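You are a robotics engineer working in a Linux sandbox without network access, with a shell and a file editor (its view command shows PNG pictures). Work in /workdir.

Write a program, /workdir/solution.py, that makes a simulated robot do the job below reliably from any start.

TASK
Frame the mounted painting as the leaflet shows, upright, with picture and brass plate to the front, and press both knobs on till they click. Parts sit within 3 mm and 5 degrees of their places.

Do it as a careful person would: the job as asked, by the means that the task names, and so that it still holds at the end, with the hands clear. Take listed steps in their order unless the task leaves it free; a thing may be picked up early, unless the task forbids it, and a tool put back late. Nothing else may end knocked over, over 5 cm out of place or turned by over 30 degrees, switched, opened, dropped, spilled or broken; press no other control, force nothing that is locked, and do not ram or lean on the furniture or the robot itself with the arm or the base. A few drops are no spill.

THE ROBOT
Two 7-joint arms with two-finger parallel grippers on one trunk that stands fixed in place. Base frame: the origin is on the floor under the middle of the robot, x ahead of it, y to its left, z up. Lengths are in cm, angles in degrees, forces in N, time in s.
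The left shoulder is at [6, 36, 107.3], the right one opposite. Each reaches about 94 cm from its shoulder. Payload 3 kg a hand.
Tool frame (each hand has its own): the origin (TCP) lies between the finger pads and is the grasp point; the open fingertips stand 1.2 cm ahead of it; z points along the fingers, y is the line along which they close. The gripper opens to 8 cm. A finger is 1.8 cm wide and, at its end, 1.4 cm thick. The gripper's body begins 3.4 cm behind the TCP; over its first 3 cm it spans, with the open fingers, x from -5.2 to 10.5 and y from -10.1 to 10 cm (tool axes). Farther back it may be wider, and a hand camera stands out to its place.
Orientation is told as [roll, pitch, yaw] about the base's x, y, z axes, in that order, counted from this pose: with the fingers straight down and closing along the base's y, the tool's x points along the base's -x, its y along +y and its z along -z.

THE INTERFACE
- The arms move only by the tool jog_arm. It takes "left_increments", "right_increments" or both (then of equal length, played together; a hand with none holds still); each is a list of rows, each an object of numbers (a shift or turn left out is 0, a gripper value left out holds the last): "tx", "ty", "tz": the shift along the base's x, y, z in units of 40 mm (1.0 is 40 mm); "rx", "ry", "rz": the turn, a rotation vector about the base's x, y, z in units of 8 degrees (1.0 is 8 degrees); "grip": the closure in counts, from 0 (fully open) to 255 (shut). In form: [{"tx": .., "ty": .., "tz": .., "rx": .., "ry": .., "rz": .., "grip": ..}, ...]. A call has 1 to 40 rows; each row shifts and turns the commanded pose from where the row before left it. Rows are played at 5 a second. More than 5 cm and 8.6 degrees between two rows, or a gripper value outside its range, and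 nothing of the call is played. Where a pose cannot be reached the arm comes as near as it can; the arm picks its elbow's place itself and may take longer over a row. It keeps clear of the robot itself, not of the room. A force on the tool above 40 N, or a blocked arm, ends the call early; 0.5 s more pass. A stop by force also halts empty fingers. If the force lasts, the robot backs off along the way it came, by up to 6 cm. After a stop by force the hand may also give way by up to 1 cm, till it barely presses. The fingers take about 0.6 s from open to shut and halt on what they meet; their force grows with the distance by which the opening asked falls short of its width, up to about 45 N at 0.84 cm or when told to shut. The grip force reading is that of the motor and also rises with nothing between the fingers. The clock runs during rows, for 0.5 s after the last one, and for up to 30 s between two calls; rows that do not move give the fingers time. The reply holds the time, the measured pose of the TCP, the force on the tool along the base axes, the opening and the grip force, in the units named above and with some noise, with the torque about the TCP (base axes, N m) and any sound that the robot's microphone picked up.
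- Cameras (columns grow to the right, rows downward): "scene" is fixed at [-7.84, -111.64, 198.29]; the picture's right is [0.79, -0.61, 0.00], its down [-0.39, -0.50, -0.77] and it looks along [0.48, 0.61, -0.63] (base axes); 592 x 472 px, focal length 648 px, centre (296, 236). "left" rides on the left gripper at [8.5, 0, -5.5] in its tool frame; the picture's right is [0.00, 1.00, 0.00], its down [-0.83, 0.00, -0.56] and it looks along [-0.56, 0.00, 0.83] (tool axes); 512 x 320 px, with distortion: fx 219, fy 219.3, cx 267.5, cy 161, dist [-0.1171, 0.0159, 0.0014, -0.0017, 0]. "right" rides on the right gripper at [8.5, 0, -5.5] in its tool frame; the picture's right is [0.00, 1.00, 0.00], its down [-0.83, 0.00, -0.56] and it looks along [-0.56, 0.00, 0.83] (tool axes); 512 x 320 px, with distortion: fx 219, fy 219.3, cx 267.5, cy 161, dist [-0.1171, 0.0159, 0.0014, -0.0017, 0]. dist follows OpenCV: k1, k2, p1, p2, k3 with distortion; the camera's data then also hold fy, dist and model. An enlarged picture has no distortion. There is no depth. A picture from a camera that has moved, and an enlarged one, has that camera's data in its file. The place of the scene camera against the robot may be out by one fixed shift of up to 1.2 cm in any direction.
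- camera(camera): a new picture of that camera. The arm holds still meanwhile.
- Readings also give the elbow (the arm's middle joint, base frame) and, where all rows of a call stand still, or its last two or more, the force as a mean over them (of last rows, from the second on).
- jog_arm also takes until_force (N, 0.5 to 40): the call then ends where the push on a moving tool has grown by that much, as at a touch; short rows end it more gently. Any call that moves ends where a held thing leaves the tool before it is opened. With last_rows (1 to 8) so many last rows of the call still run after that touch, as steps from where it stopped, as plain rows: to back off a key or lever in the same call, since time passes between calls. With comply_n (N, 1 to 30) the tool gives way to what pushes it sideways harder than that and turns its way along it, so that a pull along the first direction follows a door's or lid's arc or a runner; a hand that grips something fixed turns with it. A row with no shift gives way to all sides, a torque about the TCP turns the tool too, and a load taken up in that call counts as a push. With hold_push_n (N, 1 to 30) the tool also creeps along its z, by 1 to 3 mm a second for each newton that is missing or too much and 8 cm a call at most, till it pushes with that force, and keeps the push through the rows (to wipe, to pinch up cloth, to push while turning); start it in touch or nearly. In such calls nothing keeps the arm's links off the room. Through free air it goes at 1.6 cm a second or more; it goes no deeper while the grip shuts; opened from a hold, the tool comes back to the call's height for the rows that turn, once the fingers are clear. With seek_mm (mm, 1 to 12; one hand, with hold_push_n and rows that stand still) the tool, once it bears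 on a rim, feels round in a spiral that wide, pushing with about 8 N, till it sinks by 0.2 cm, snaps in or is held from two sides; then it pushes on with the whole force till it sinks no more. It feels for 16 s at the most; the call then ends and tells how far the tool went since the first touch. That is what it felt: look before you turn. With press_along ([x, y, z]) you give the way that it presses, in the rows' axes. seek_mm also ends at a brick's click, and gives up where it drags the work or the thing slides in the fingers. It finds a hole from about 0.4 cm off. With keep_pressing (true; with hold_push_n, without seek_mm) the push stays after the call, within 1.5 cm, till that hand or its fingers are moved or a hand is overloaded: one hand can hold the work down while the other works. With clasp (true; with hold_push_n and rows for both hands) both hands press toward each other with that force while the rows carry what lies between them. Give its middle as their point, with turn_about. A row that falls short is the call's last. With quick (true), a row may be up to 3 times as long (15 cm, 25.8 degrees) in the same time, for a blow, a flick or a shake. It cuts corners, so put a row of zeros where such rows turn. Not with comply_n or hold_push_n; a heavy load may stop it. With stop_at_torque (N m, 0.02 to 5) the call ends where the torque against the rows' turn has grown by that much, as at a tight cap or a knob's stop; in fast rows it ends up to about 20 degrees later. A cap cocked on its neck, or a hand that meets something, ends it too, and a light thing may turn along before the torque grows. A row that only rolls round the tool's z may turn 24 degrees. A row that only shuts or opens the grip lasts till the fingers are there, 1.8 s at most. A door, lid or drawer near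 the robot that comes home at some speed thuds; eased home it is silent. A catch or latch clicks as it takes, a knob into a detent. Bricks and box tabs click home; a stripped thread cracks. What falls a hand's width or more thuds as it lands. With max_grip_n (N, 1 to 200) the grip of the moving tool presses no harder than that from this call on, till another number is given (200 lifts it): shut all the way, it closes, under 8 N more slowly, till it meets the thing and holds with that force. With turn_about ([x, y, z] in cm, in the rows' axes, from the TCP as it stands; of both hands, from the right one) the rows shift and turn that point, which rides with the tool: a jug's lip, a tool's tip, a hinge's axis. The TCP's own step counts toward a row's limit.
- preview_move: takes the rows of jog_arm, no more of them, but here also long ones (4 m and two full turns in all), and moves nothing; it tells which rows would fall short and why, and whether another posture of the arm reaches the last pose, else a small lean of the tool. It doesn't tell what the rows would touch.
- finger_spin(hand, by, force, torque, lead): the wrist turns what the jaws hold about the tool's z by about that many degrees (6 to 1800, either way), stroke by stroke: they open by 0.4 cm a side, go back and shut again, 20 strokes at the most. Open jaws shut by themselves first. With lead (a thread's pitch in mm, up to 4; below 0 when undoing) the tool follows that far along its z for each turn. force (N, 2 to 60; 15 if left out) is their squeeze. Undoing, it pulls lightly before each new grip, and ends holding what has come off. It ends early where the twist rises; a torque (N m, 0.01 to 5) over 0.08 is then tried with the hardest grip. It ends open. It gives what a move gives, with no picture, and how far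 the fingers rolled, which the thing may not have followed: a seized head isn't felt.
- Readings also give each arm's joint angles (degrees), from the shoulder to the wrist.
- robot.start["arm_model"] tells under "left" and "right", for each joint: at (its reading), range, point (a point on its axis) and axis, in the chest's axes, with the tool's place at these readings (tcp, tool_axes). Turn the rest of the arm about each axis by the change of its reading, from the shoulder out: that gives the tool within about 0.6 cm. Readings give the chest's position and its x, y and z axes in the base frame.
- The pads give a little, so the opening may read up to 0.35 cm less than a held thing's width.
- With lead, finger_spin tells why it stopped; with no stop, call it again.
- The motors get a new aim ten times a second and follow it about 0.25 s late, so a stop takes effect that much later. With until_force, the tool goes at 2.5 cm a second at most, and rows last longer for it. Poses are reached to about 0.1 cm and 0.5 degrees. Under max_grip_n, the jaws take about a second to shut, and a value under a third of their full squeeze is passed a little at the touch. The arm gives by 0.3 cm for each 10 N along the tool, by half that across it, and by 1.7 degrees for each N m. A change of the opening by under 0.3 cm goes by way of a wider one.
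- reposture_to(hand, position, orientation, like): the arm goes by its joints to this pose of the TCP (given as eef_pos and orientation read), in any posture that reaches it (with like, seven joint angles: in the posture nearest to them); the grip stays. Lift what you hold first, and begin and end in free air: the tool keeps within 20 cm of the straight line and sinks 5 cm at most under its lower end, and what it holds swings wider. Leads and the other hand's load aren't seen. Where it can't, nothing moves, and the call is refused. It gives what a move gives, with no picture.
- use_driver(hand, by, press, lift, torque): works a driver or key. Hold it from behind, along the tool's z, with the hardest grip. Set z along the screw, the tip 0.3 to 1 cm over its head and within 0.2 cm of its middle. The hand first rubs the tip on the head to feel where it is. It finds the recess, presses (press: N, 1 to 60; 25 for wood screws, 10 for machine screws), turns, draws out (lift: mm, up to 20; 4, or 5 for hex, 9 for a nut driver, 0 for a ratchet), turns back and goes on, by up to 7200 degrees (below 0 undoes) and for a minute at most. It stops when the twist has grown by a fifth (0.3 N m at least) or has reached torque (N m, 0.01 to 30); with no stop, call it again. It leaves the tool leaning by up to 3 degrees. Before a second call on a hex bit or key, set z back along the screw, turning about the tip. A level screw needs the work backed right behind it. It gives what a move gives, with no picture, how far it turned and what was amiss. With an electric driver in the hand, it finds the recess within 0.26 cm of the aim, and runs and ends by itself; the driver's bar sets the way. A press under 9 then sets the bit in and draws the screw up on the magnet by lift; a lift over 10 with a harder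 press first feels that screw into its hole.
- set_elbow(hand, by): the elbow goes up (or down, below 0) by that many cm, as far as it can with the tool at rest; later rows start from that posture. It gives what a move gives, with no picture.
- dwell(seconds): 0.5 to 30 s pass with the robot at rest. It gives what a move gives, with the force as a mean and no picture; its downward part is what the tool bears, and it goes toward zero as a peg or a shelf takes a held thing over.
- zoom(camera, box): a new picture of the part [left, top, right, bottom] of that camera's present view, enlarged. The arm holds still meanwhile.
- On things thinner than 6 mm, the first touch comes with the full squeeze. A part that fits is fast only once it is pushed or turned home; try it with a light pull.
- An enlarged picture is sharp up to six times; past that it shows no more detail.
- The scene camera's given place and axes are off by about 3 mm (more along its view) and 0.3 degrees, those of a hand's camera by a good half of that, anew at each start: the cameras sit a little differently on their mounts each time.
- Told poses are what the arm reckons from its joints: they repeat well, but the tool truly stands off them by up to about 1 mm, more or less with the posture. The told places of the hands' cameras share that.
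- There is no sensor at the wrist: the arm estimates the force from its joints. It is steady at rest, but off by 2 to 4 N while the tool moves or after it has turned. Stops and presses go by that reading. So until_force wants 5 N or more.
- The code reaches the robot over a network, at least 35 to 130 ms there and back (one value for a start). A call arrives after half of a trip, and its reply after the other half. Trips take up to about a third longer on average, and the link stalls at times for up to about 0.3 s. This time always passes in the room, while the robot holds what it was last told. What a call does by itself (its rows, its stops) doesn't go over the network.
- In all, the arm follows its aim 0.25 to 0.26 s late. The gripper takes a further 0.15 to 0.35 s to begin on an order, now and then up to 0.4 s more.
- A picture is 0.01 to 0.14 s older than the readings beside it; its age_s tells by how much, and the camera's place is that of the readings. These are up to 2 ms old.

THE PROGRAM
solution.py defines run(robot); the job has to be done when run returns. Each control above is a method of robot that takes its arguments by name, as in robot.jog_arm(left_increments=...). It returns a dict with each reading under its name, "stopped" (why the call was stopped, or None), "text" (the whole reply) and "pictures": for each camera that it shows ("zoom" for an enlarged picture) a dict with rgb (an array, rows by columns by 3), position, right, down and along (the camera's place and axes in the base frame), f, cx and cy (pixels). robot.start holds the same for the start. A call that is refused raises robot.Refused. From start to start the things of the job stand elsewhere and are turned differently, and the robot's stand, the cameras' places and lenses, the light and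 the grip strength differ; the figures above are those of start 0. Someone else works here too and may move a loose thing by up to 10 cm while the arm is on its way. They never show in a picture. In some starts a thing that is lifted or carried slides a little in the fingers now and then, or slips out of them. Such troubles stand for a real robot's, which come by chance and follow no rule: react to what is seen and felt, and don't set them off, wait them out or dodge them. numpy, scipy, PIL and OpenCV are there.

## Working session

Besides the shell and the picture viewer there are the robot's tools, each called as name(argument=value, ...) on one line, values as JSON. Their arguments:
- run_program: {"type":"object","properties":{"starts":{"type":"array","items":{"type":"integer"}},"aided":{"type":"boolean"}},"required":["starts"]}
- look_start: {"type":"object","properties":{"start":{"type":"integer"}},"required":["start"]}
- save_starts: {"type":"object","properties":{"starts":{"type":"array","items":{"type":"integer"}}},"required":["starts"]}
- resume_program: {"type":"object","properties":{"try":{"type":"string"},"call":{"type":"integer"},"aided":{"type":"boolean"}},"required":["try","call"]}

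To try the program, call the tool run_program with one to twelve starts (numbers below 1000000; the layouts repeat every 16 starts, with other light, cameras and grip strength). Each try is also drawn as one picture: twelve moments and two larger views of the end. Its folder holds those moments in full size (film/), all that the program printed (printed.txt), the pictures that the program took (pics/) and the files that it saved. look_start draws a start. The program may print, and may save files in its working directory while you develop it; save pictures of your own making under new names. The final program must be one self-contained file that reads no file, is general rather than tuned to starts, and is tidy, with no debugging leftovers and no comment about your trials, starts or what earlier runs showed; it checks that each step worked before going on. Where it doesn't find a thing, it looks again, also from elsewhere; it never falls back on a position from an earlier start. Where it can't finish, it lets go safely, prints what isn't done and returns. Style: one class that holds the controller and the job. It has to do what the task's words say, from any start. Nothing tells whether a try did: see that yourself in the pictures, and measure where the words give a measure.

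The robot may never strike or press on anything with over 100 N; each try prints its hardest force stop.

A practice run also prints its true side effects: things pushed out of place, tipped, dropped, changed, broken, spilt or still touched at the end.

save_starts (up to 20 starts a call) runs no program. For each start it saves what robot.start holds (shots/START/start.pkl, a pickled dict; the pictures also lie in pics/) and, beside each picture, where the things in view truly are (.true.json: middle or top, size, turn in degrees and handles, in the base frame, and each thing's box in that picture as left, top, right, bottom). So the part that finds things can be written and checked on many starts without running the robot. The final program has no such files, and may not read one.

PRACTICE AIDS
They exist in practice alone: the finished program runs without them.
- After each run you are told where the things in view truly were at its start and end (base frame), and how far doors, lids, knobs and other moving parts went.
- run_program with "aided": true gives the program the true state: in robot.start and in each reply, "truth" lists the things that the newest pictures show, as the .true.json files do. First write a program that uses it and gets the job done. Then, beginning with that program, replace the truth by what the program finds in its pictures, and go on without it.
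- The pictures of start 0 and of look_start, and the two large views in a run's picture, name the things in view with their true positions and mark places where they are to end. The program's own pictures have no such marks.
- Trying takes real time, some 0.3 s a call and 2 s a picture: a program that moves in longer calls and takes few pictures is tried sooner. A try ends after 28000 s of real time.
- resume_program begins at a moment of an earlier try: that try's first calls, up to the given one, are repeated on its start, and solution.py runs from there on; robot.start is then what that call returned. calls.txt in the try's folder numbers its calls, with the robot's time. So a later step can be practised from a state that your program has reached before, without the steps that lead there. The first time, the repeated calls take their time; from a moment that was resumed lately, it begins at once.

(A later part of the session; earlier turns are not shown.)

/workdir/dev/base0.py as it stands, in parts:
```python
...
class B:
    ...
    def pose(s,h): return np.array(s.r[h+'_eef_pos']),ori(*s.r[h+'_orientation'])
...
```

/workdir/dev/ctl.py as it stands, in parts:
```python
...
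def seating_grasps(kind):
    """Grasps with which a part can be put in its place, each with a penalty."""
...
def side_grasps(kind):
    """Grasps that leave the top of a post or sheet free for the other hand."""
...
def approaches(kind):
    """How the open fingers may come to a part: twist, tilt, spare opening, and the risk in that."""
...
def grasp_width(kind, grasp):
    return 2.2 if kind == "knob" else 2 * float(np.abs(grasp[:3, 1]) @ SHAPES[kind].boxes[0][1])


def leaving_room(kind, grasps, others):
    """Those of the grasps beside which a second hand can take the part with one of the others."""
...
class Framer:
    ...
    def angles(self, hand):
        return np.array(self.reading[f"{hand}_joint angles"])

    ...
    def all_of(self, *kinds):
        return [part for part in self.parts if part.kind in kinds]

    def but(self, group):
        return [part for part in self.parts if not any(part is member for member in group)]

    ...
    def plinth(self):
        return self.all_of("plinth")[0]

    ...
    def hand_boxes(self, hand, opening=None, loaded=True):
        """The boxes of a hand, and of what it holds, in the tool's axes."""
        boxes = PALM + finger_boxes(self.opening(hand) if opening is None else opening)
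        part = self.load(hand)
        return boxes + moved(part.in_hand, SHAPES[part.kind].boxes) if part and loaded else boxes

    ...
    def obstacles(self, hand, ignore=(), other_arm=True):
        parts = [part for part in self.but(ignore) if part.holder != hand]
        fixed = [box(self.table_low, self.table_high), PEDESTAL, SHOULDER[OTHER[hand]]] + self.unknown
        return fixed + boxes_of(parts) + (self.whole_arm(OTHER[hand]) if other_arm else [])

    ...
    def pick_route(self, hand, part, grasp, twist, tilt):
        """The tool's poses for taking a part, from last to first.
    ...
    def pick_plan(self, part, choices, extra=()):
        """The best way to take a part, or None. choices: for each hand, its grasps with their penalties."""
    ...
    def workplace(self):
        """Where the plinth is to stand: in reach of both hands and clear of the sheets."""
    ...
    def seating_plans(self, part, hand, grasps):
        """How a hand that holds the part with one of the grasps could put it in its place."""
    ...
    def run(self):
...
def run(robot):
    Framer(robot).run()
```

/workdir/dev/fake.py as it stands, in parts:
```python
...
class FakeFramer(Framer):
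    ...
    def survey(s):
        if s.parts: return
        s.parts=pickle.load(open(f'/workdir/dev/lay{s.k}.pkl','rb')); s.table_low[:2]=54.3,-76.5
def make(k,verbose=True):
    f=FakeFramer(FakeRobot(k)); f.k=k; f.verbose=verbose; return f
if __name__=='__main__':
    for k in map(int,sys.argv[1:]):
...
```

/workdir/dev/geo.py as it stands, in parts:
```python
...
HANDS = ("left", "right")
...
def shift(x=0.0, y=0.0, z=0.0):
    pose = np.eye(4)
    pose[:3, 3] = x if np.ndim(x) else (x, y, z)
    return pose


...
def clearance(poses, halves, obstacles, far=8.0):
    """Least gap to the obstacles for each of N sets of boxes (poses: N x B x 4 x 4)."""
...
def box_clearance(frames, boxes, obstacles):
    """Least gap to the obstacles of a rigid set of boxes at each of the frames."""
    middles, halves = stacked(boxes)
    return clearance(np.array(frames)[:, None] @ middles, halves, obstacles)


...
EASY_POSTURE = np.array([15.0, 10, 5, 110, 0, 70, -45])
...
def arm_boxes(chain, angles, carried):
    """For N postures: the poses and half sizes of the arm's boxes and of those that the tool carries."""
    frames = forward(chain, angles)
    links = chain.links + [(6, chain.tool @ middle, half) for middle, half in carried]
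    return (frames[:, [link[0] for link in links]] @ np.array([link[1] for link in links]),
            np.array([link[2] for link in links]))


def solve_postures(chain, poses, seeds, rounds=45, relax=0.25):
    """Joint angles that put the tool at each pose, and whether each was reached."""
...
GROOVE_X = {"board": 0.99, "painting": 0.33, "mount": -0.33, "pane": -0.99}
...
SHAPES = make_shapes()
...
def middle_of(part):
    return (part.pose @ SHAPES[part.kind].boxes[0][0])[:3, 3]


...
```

```bash
cd /workdir/dev; export OMP_NUM_THREADS=1 OPENBLAS_NUM_THREADS=1; cat > why.py <<'E'
from fake import *
def why(f,part,hand,grasps):
    obs=f.obstacles(hand,[part] if part.block else [],other_arm=False)
    names=['table','ped','shoulder']+[p.kind for p in f.but([part] if part.block else []) if p.holder!=hand for b in SHAPES[p.kind].boxes]
    chain=f.chain[hand]; rows=[]
    for g,pen in grasps:
        if not(abs((part.pose @ g)[2, 1]) < 0.2 and (part.pose @ g)[2, 2] < 0.05): continue
        for tw,ti,spare,risk in approaches(part.kind):
            route=np.array(f.pick_route(hand,part,g,tw,ti))
            fl=route[:,:3,3]-20.7*route[:,:3,2]-chain.points[0]; al=(fl*route[:,:3,2]).sum(1); wr=np.hypot(al,np.sqrt((fl**2).sum(1)-al**2)-8.8).max()
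            if wr>71.7: continue
            car=f.hand_boxes(hand,grasp_width(part.kind,g)+spare)
            if box_clearance(route,car,obs).min()<-1: continue
            rooms=[box_clearance(route,car,[o]).min() for o in obs]
            seeds=np.array([np.r_[EASY_POSTURE[:6],r] for r in(-140,-45,50)])
            q,ok=solve_postures(chain,np.repeat(route[2:3],3,0),seeds)
            lr=[]
            for qq in q[ok][:1]:
                P,H=arm_boxes(chain,qq,[])
                lr=[(round(float(clearance(P[:,j:j+1],H[j:j+1],[o]).min()),1),n,j) for o,n in zip(obs,names) for j in range(5)]
            rows.append((g[:3,3].round(1),g[:3,2].round(2),route[2][:3,0].round(1),tw,ti,round(wr,1),names[int(np.argmin(rooms))],round(min(rooms),1),q[ok][:1].round(),min(lr) if lr else None))
    return rows
if __name__=='__main__':
    k=int(sys.argv[1]); f=make(k,True)
    orig=f.pick
    def pick(part,choices):
        try: orig(part,choices)
        except RuntimeError:
            print(part.kind,part.pose); print([(p.kind,middle_of(p).round()) for p in f.parts])
            for h,g in choices.items():
                R=why(f,part,h,g)
                print(h,len(g),len(R))
                R=[r for r in R if len(r[8])] or R
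                R.sort(key=lambda r:-min(r[7],r[9][0] if r[9] else 9))
                for r in R[:14]: print('  ',*r)
            raise
    f.pick=pick
    f.run()
E
for k in 0 3; do (python3 why.py $k 2>&1 | cut -c1-700 | grep -v '^  File\|^    [a-z~^ ]' | head -60) > /tmp/w$k.txt & done; wait; cat /tmp/w0.txt /tmp/w3.txt
```

```text
  hold right rail at [-0.  -0.   1.5] z [ 0.  0. -1.] tool [ 61.3  -14.54  76.5 ] [ 0.  0. -1.] q [ 14.  37.   6. 116.  -8.  28. -52.] cpu 1.0
  hold right post at [-0.43  0.    5.38] z [0.97 0.   0.26] tool [78.11  0.05 77.03] [ 0.26 -0.03 -0.97] q [  24.   67.    6.   61.  -21.   42. -133.] cpu 5.0
  hold right knob at [ 0.   -0.    1.55] z [ 0.  0. -1.] tool [ 72.14 -21.64  76.55] [-0.  0. -1.] q [   9.   48.    4.   95.   -4.   38. -138.] cpu 8.2
  hold right knob at [-0.    0.    1.55] z [-0. -0. -1.] tool [ 68.04 -10.95  76.55] [-0.  0. -1.] q [  17.   47.    6.   97.   -7.   37. -129.] cpu 9.2
  hold left post at [-0.45  0.    5.5 ] z [1. 0. 0.] tool [63.24 23.85 77.05] [-0.  0. -1.] q [ 13.  35.  -1. 118.   1.  27.  49.] cpu 14.9
  hold right post at [-0.  -0.  17.4] z [ 0. -0. -1.] tool [ 67.8  -17.99  95.14] [ 0.09  0.66 -0.75] q [  6.  22.   3. 112.  57.  48. -38.] cpu 17.0
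  hold right post at [-0.43  0.    7.12] z [ 0.97 -0.   -0.26] tool [ 73.63 -32.63  77.03] [-0.26  0.   -0.97] q [ 4. 55. -2. 77.  3. 63.  1.] cpu 19.9
  hold left post at [-0.   0.  17.4] z [ 0.  0. -1.] tool [ 75.17  11.13 104.26] [-0.21 -0.72 -0.66] q [  -2.   41.   16.   70.   39.   78. -183.] cpu 20.9
board [[ 0.98  0.18  0.01 89.64]
 [-0.18  0.98 -0.   10.42]
 [-0.01  0.    1.   75.6 ]
 [ 0.    0.    0.    1.  ]]
[('leaflet', array([106., -19.,  88.])), ('plinth', array([64., -6., 76.])), ('block', array([ 69., -48.,  76.])), ('block', array([74., 19., 76.])), ('block', array([90., 10., 76.])), ('block', array([ 84., -40.,  76.])), ('pane', array([ 69., -48.,  84.])), ('mount', array([75., 19., 84.])), ('board', array([90., 10., 84.])), ('painting', array([ 84., -40.,  84.])), ('rail', array([ 62., -64.,  76.])), ('post', array([ 64., -13.,  86.])), ('post', array([64.,  1., 86.])), ('knob', array([ 58., -30.,  76.])), ('knob', array([ 58., -36.,  76.]))]
left 44 21
   [ 0.   4.9 15. ] [ 0.   -0.97 -0.26] [ 0.1 -0.2  1. ] 30 0 71.0 mount 0.6 [[ 2. 74.  5. 41. 81. 61. 70.]] (-0.1, 'mount', 3)
   [ 0.   4.9 15. ] [ 0.   -0.97 -0.26] [-0.1  0.2 -1. ] 30 0 71.0 mount 0.6 [[   2.   75.    7.   41.   79.   61. -110.]] (-0.1, 'mount', 3)
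   [ 0.   4.9 12. ] [ 0.   -0.87 -0.5 ] [-0.2  0.4 -0.9] 38 0 70.6 mount 0.0 [[   5.   69.    5.   50.   69.   46. -102.]] (-2.4, 'mount', 2)
   [ 0.   4.9 15. ] [ 0.   -0.97 -0.26] [-0.1  0.2 -1. ] 38 0 70.5 mount -0.2 [[   3.   67.    5.   54.   89.   52. -116.]] (-2.5, 'mount', 2)
   [ 0.   4.9 15. ] [ 0.   -0.97 -0.26] [ 0.1 -0.2  1. ] 38 0 70.5 mount -0.2 [[ 4. 67.  4. 54. 90. 52. 64.]] (-2.6, 'mount', 2)
   [ 0.   4.9 12. ] [ 0.   -0.97 -0.26] [-0.1  0.2 -1. ] 38 0 70.9 mount -0.2 [[   4.   71.    6.   51.   89.   52. -117.]] (-2.7, 'mount', 2)
   [0.  4.9 9. ] [ 0.   -0.71 -0.71] [-0.3  0.6 -0.7] 38 0 71.2 mount 0.5 [[  5.  75.  10.  41.  40.  45. -81.]] (-2.8, 'mount', 3)
   [ 0.   4.9 15. ] [ 0. -1. -0.] [0. 0. 1.] 38 0 71.2 mount -0.1 [[  1.  71.   7.  52. 103.  61.  53.]] (-3.0, 'mount', 2)
   [ 0.   4.9 15. ] [ 0. -1. -0.] [-0. -0. -1.] 38 0 71.2 mount -0.1 [[   1.   71.    7.   52.  103.   61. -127.]] (-3.0, 'mount', 2)
   [0.  4.9 9. ] [ 0.   -0.97 -0.26] [-0.1  0.2 -1. ] 38 0 71.5 table -0.3 [[   4.   75.    6.   47.   89.   52. -118.]] (-3.1, 'mount', 3)
   [0.  4.9 9. ] [ 0.   -0.87 -0.5 ] [-0.2  0.4 -0.9] 38 0 71.0 mount 0.1 [[   5.   73.    6.   47.   69.   45. -103.]] (-3.6, 'mount', 3)
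   [0.  4.9 9. ] [ 0.   -0.71 -0.71] [-0.4  0.6 -0.7] 45 0 71.1 mount -0.2 [[  8.  70.   6.  49.  47.  37. -80.]] (-3.8, 'mount', 2)
   [0.  4.9 9. ] [ 0.   -0.87 -0.5 ] [-0.3  0.4 -0.9] 45 0 71.0 mount -1.0 [[   7.   70.    5.   53.   76.   37. -105.]] (-3.9, 'mount', 3)
   [0.  4.9 6. ] [ 0.   -0.87 -0.5 ] [ 0.2 -0.4  0.9] 38 0 71.5 mount 0.1 [[ 6. 78.  5. 41. 70. 46. 77.]] (-5.0, 'mount', 3)
right 46 0
Traceback (most recent call last):
RuntimeError: no hand can get at the board
  hold right rail at [-0.   0.   1.5] z [ 0.  0. -1.] tool [ 63.76 -17.25  76.5 ] [ 0.  0. -1.] q [ 11.  39.   7. 112.  -9.  29. -62.] cpu 1.1
  hold left post at [-0.45 -0.    7.  ] z [ 1. -0.  0.] tool [68.64  2.43 77.05] [ 0.  0. -1.] q [24. 52.  5. 85. -6. 43. 35.] cpu 5.9
  hold right knob at [0.   0.   1.55] z [ 0.  0. -1.] tool [ 70.41 -14.17  76.55] [-0.  0. -1.] q [ 17.  48.   2.  94.  -2.  38. -36.] cpu 9.3
  hold right knob at [-0.   -0.    1.55] z [ 0.  0. -1.] tool [ 71.96 -24.5   76.55] [-0.  0. -1.] q [  9.  46.   1.  97.  -1.  37. -20.] cpu 10.1
  hold left post at [-0.45 -0.    7.  ] z [ 1. -0. -0.] tool [68.   25.88 77.05] [ 0.  0. -1.] q [  9.  40.   0. 108.  -0.  32.  13.] cpu 15.1
  hold right post at [-0.  -0.  17.4] z [ 0.  0. -1.] tool [ 67.8  -17.99  95.14] [ 0.09  0.66 -0.75] q [  6.  22.   3. 112.  57.  48. -38.] cpu 17.0
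post [[ -0.     0.03   1.    66.96]
 [ -0.     1.    -0.03 -32.79]
 [ -1.    -0.    -0.    76.6 ]
 [  0.     0.     0.     1.  ]]
[('leaflet', array([103., -17.,  88.])), ('plinth', array([64., -6., 76.])), ('block', array([ 66., -41.,  76.])), ('block', array([76., 13., 76.])), ('block', array([88.,  6., 76.])), ('block', array([ 85., -45.,  76.])), ('pane', array([ 66., -41.,  84.])), ('board', array([89.,  6., 84.])), ('mount', array([76., 13., 84.])), ('painting', array([ 85., -45.,  84.])), ('rail', array([ 72., -62.,  76.])), ('post', array([ 64., -13.,  86.])), ('post', array([ 76., -33.,  77.])), ('knob', array([ 60., -26.,  76.])), ('knob', array([ 58., -30.,  76.]))]
left 172 0
right 172 163
   [-0.4  0.   3.7] [ 0.87 -0.   -0.5 ] [-0.8 -0.3  0.5] 24 -10 68.9 post 0.1 [[  8.  58.  -1.  72. -15.  78.  -6.]] (0.5, 'pane', 4)
   [-0.4  0.   7.1] [ 0.97 -0.   -0.26] [-0.9 -0.2  0.3] 12 0 66.6 pane 0.2 [[ 5. 55. -3. 76.  0. 63. -8.]] (0.1, 'pane', 2)
   [-0.4  0.   7.1] [ 0.97 -0.   -0.26] [-0.9 -0.2  0.3] 12 0 66.6 pane 0.2 [[ 5. 55. -3. 76.  0. 63. -8.]] (0.1, 'pane', 2)
   [-0.4  0.   7.1] [ 0.97 -0.   -0.26] [-0.9 -0.3  0.3] 24 -10 64.9 post 0.1 [[  8.  53.  -3.  81. -13.  59.  -7.]] (0.3, 'pane', 4)
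   [-0.4  0.   7.1] [ 0.97 -0.   -0.26] [-0.9 -0.3  0.3] 24 -10 64.9 table 0.1 [[  8.  53.  -3.  81. -13.  59.  -7.]] (0.3, 'pane', 4)
   [-0.4  0.   1.3] [ 0.87 -0.    0.5 ] [ 0.8 -0.3  0.5] -24 10 49.1 pane 0.0 [[  7.  39.  -5. 113. -75.  20. -83.]] (1.6, 'pane', 2)
   [-0.4  0.   1.3] [ 0.87 -0.    0.5 ] [ 0.8 -0.3  0.5] -24 10 49.1 table -0.0 [[  7.  39.  -5. 113. -75.  20. -83.]] (1.6, 'pane', 2)
   [-0.4  0.   3.7] [ 0.87 -0.   -0.5 ] [-0.8 -0.3  0.5] 24 -10 68.9 table -0.0 [[  8.  58.  -1.  72. -15.  78.  -6.]] (0.5, 'pane', 4)
   [-0.4  0.   7.1] [ 0.97 -0.   -0.26] [-1.   0.1  0.3] 0 -10 67.2 post 0.2 [[ 7. 56. -3. 75. -6. 66. 11.]] (-0.0, 'pane', 4)
   [-0.4  0.   7.1] [ 0.97 -0.   -0.26] [-1.   0.1  0.3] 0 -10 67.2 table 0.2 [[ 7. 56. -3. 75. -6. 66. 11.]] (-0.0, 'pane', 4)
   [-0.4  0.   7.1] [ 0.97 -0.   -0.26] [-0.9  0.3  0.3] -12 -10 67.8 post 0.1 [[ 6. 57. -3. 73. -2. 68. 20.]] (0.0, 'pane', 4)
   [-0.4  0.   7.1] [ 0.97 -0.   -0.26] [-0.9  0.3  0.3] -12 -10 67.8 table 0.2 [[ 6. 57. -3. 73. -2. 68. 20.]] (0.0, 'pane', 4)
   [-0.4  0.   1.3] [ 0.87 -0.    0.5 ] [ 0.8 -0.4  0.5] -24 0 48.1 pane -0.1 [[ 29.  44. -31. 118. -54.  -5. -90.]] (1.9, 'pane', 2)
   [-0.4  0.   1.3] [ 0.87 -0.    0.5 ] [ 0.8 -0.4  0.5] -24 0 48.1 pane -0.1 [[ 29.  44. -31. 118. -54.  -5. -90.]] (1.9, 'pane', 2)
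Traceback (most recent call last):
RuntimeError: no hand can get at the post
```

```bash
cd /workdir/dev; export OMP_NUM_THREADS=1 OPENBLAS_NUM_THREADS=1; cat > why2.py <<'E'
from fake import *
for k in map(int,sys.argv[1:]):
    f=make(k,False); f.survey()
    f.plinth.pose=f.workplace()
    posts=f.all_of('post'); f.parts=[p for p in f.parts if p.kind not in('knob','rail')]
    for p,y in zip(posts,(6.9,-6.9)): p.pose=f.plinth.pose@shift(0,y,0)
    for kind in GROOVE_X:
        part=f.all_of(kind)[0]
        proper={h:[(p.grasp,p.cost) for p in f.seating_plans(part,h,seating_grasps(kind))] for h in HANDS}
        passing=leaving_room(kind,side_grasps(kind),seating_grasps(kind))
        ch={h:proper[h]+[(g,p+4) for g,p in passing] for h in HANDS}
        def show(pl): return 'None' if pl is None else f"{pl.hand} cost {pl.cost:.1f} at {pl.approach[0][:3,3].round(1)} z {pl.approach[0][:3,2].round(1)} tw {pl.approach[1]} q {pl.angles[2].round()}"
        pl=f.pick_plan(part,ch); print(k,kind,{h:len(v) for h,v in proper.items()},show(pl))
        if pl is None or pl.cost>9:
            keep=f.parts; f.parts=[p for p in keep if p is part or p.kind not in GROOVE_X]
            print('      alone',show(f.pick_plan(part,ch))); f.parts=keep
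        f.parts=f.but([part])
E
(python3 why2.py 0 1 2 3 4 5 6 7 > /tmp/f0.txt 2>&1 & python3 why2.py 8 9 10 11 12 13 14 15 > /tmp/f1.txt 2>&1; wait); cat /tmp/f0.txt /tmp/f1.txt | sed "s/{'left': //; s/ 'right'://"
```

```text
0 board 2, 4} None
      alone left cost 10.2 at [ 0.   4.9 12. ] z [ 0.  -0.9 -0.5] tw 38 q [   2.   69.   12.   51.   63.   44. -101.]
0 painting 2, 4} right cost 1.9 at [ 0.   0.  16.8] z [ 0.  0. -1.] tw 0 q [ -4.  58.   2.  49.  -2.  73. -93.]
0 mount 3, 4} left cost 0.8 at [ 0.   0.  16.8] z [ 0. -0. -1.] tw 0 q [ 10.  38.   5.  85.  -3.  59. -70.]
0 pane 3, 4} right cost 0.6 at [ 0.   0.  16.8] z [ 0.  0. -1.] tw 0 q [ -7.  24.  -4. 108.   2.  47. -89.]
1 board 2, 4} left cost 8.2 at [ 0.   4.9 12. ] z [ 0.  -0.9 -0.5] tw 21 q [  -0.   68.   12.   53.   58.   56. -106.]
1 painting 2, 4} right cost 7.8 at [ 0.  -4.9  9. ] z [ 0.   0.7 -0.7] tw -21 q [ -7.  71.   9.  48.  43.  51. -90.]
1 mount 3, 4} left cost 0.7 at [ 0.   0.  16.8] z [ 0. -0. -1.] tw 0 q [ 12.  34.   5.  92.  -2.  55. -47.]
1 pane 3, 4} right cost 0.7 at [ 0.   0.  16.8] z [ 0.  0. -1.] tw 0 q [ -12.   40.   -4.   82.    3.   58. -103.]
2 board 2, 4} left cost 8.3 at [ 0.   4.9 12. ] z [ 0.  -0.9 -0.5] tw 21 q [   2.   71.   14.   48.   56.   53. -102.]
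2 painting 2, 4} right cost 2.1 at [ 0.   0.  16.8] z [ 0.  0. -1.] tw 0 q [  -7.   58.    2.   49.   -2.   74. -119.]
2 mount 3, 4} left cost 0.8 at [ 0.   0.  16.8] z [ 0. -0. -1.] tw 0 q [ 14.  28.   6. 102.  -3.  51. -71.]
2 pane 3, 4} right cost 0.6 at [ 0.   0.  16.8] z [ 0.  0. -1.] tw 0 q [ -6.  23.  -4. 110.   2.  46. -78.]
3 board 2, 4} None
      alone left cost 5.8 at [0.  4.9 9. ] z [ 0.  -0.7 -0.7] tw 8 q [  5.  67.  14.  56.  41.  40. -87.]
3 painting 2, 4} right cost 2.6 at [ 0.   0.  16.8] z [ 0.   0.2 -1. ] tw 0 q [-10.  55.   1.  57.  12.  65. -73.]
3 mount 3, 4} left cost 0.8 at [ 0.   0.  16.8] z [ 0. -0. -1.] tw 0 q [ 14.  43.   6.  76.  -4.  63. -64.]
3 pane 3, 4} right cost 0.4 at [ 0.   0.  16.8] z [ 0.  0. -1.] tw 0 q [ -4.  19.  -1. 117.  -0.  44. -57.]
4 board 2, 4} None
      alone left cost 9.0 at [ 0.   4.9 12. ] z [ 0.  -0.9 -0.5] tw 30 q [   5.   69.   12.   51.   62.   45. -101.]
4 painting 2, 4} right cost 4.8 at [ 0.   0.  16.8] z [ 0.  -0.2 -1. ] tw 8 q [  -1.   62.   -2.   44.  -10.   72. -102.]
4 mount 2, 4} left cost 1.2 at [ 0.   0.  16.8] z [ 0. -0. -1.] tw 0 q [  16.   38.    8.   86.   -6.   59. -101.]
4 pane 2, 4} right cost 0.7 at [ 0.   0.  16.8] z [ 0.  0. -1.] tw 0 q [ -5.  38.  -1.  86.   1.  55. -99.]
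5 board 2, 4} None
      alone left cost 6.5 at [0.  4.9 9. ] z [ 0.  -0.7 -0.7] tw 15 q [  4.  66.  12.  56.  42.  46. -93.]
5 painting 2, 4} right cost 6.8 at [ 0.   0.  16.8] z [ 0.   0.2 -1. ] tw -30 q [ -6.  60.  -2.  48.  12.  65. -52.]
5 mount 3, 4} left cost 0.8 at [ 0.   0.  16.8] z [ 0. -0. -1.] tw 0 q [   6.   39.    4.   82.   -3.   60. -105.]
5 pane 3, 4} right cost 1.3 at [ 0.   0.  16.8] z [ 0.  0. -1.] tw 0 q [ -15.   55.    0.   56.    1.   69. -134.]
6 board 2, 5} left cost 8.0 at [0.  4.9 9. ] z [ 0.  -0.7 -0.7] tw 30 q [  7.  66.   9.  56.  47.  48. -94.]
6 painting 2, 4} right cost 11.0 at [ 0.  -4.9  6. ] z [ 0.   0.5 -0.9] tw -30 q [ -1.  76.  -7.  41.  34.  41. -51.]
      alone right cost 7.1 at [ 0.  -4.9  9. ] z [ 0.   0.9 -0.5] tw -15 q [ -16.   72.   19.   52.   59.   37. -102.]
6 mount 2, 4} right cost 0.9 at [ 0.   0.  16.8] z [ 0.  0. -1.] tw 0 q [ 31.  46.   8.  72.  -6.  63. -22.]
6 pane 2, 4} right cost 0.7 at [ 0.   0.  16.8] z [ 0.  0. -1.] tw 0 q [ -13.   43.   -2.   76.    2.   60. -119.]
7 board 2, 4} left cost 9.3 at [ 0.   0.  16.8] z [ 0.  -0.2 -1. ] tw 45 q [ 19.  65.  -0.  40.   4.  63. -13.]
      alone left cost 4.7 at [0.  4.9 9. ] z [ 0.  -0.7 -0.7] tw 0 q [  3.  61.  12.  65.  45.  46. -98.]
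7 painting 2, 4} right cost 7.3 at [ 0.   4.9 15. ] z [ 0.  -1.  -0.3] tw 15 q [ 11.  64.  -2.  59. -89.  58. -62.]
7 mount 3, 4} left cost 0.9 at [ 0.   0.  16.8] z [ 0. -0. -1.] tw 0 q [  12.   35.    6.   89.   -5.   56. -104.]
7 pane 3, 4} right cost 0.7 at [ 0.   0.  16.8] z [ 0.  0. -1.] tw 0 q [  -9.   21.   -5.  113.    3.   45. -103.]
8 board 2, 4} left cost 6.3 at [ 0.   0.  16.8] z [ 0.  -0.2 -1. ] tw 30 q [ 17.  63.   3.  44.   2.  62. -19.]
8 painting 2, 4} right cost 1.0 at [ 0.   0.  16.8] z [ 0.  0. -1.] tw 0 q [ -6.  52.   1.  61.  -1.  68. -93.]
8 mount 3, 4} left cost 0.7 at [ 0.   0.  16.8] z [ 0. -0. -1.] tw 0 q [ 10.  24.   4. 109.  -2.  49. -74.]
8 pane 3, 4} right cost 0.5 at [ 0.   0.  16.8] z [ 0.  0. -1.] tw 0 q [ -3.  18.  -3. 118.   1.  44. -61.]
9 board 2, 4} left cost 9.7 at [ 0.   4.9 12. ] z [ 0.  -0.9 -0.5] tw 15 q [   2.   75.   14.   40.   53.   61. -101.]
      alone left cost 8.0 at [ 0.   4.9 12. ] z [ 0.  -0.9 -0.5] tw 21 q [   1.   68.   15.   52.   58.   51. -104.]
9 painting 2, 4} right cost 1.1 at [ 0.   0.  16.8] z [ 0.  0. -1.] tw 0 q [ -6.  54.   0.  56.   0.  70. -65.]
9 mount 3, 4} left cost 0.8 at [ 0.   0.  16.8] z [ 0. -0. -1.] tw 0 q [ 11.  27.   4. 103.  -2.  51. -60.]
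9 pane 3, 4} right cost 0.8 at [ 0.   0.  16.8] z [ 0.  0. -1.] tw 0 q [  -9.   28.   -2.  102.    2.   50. -139.]
10 board 2, 4} None
      alone None
10 painting 2, 4} right cost 4.5 at [ 0.   0.  16.8] z [ 0.   0.2 -1. ] tw 0 q [ -9.  62.   4.  44.   8.  72. -80.]
10 mount 2, 4} left cost 0.8 at [ 0.   0.  16.8] z [ 0. -0. -1.] tw 0 q [ 16.  30.   6.  98.  -3.  52. -41.]
10 pane 2, 4} right cost 0.7 at [ 0.   0.  16.8] z [ 0.  0. -1.] tw 0 q [ -14.   48.   -2.   67.    2.   63. -115.]
11 board 2, 4} None
      alone left cost 5.0 at [0.  4.9 9. ] z [ 0.  -0.7 -0.7] tw 0 q [  4.  66.  13.  57.  42.  46. -92.]
11 painting 2, 4} right cost 6.7 at [0.  4.9 6. ] z [ 0.  -0.5 -0.9] tw 8 q [ 11.  69. -15.  51. -19.  56.  87.]
11 mount 3, 4} left cost 0.8 at [ 0.   0.  16.8] z [ 0. -0. -1.] tw 0 q [ 11.  38.   5.  85.  -4.  59. -86.]
11 pane 3, 4} right cost 0.6 at [ 0.   0.  16.8] z [ 0.  0. -1.] tw 0 q [ -8.  25.  -4. 107.   2.  48. -83.]
12 board 2, 4} None
      alone left cost 6.0 at [0.  4.9 9. ] z [ 0.  -0.7 -0.7] tw 8 q [  3.  68.  14.  53.  40.  41. -86.]
12 painting 2, 4} right cost 3.1 at [ 0.   0.  16.8] z [ 0.  -0.2 -1. ] tw 0 q [  -1.   58.   -1.   51.  -11.   68. -106.]
12 mount 3, 4} left cost 0.7 at [ 0.   0.  16.8] z [ 0. -0. -1.] tw 0 q [ 11.  45.   5.  73.  -4.  63. -65.]
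12 pane 3, 4} right cost 0.5 at [ 0.   0.  16.8] z [ 0.  0. -1.] tw 0 q [ -4.  23.  -3. 111.   1.  46. -72.]
13 board 2, 4} left cost 5.8 at [ 0.   0.  16.8] z [ 0.  -0.2 -1. ] tw 21 q [ 13.  62.   7.  45.   5.  67. -53.]
13 painting 2, 4} right cost 6.4 at [ 0.   0.  16.8] z [ 0.   0.2 -1. ] tw -21 q [ -7.  61.   3.  46.   8.  66. -56.]
13 mount 3, 4} left cost 0.9 at [ 0.   0.  16.8] z [ 0. -0. -1.] tw 0 q [  11.   32.    6.   96.   -4.   54. -111.]
13 pane 3, 4} right cost 0.7 at [ 0.   0.  16.8] z [ 0.  0. -1.] tw 0 q [  -5.   36.   -1.   88.    1.   55. -117.]
14 board 2, 4} left cost 4.4 at [ 0.   0.  16.8] z [ 0.  -0.2 -1. ] tw 8 q [ 16.  62.   7.  46.   2.  64. -40.]
14 painting 2, 4} right cost 10.5 at [ 0.   4.9 15. ] z [ 0.  -1.  -0.3] tw 38 q [  9.  67.  -4.  53. -91.  49. -63.]
      alone right cost 10.5 at [ 0.   4.9 15. ] z [ 0.  -1.  -0.3] tw 38 q [  9.  67.  -4.  53. -91.  49. -63.]
14 mount 3, 4} left cost 0.7 at [ 0.   0.  16.8] z [ 0. -0. -1.] tw 0 q [ 15.  34.   6.  92.  -3.  55. -46.]
14 pane 3, 4} right cost 0.7 at [ 0.   0.  16.8] z [ 0.  0. -1.] tw 0 q [  -5.   26.   -2.  105.    2.   48. -128.]
15 board 2, 4} left cost 9.6 at [ 0.   4.9 15. ] z [ 0.  -1.  -0.3] tw 15 q [ 5. 71.  6. 46. 85. 53. 68.]
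      alone left cost 8.2 at [ 0.   4.9 12. ] z [ 0.  -0.9 -0.5] tw 21 q [  0.  71.  21.  50.  54.  36. -96.]
15 painting 2, 4} right cost 1.4 at [ 0.   0.  16.8] z [ 0.  0. -1.] tw 0 q [ -7.  56.   0.  54.   0.  72. -72.]
15 mount 3, 4} left cost 0.7 at [ 0.   0.  16.8] z [ 0. -0. -1.] tw 0 q [ 12.  37.   5.  88.  -2.  57. -37.]
15 pane 3, 4} right cost 0.6 at [ 0.   0.  16.8] z [ 0.  0. -1.] tw 0 q [-10.  32.  -4.  95.   3.  52. -94.]
```

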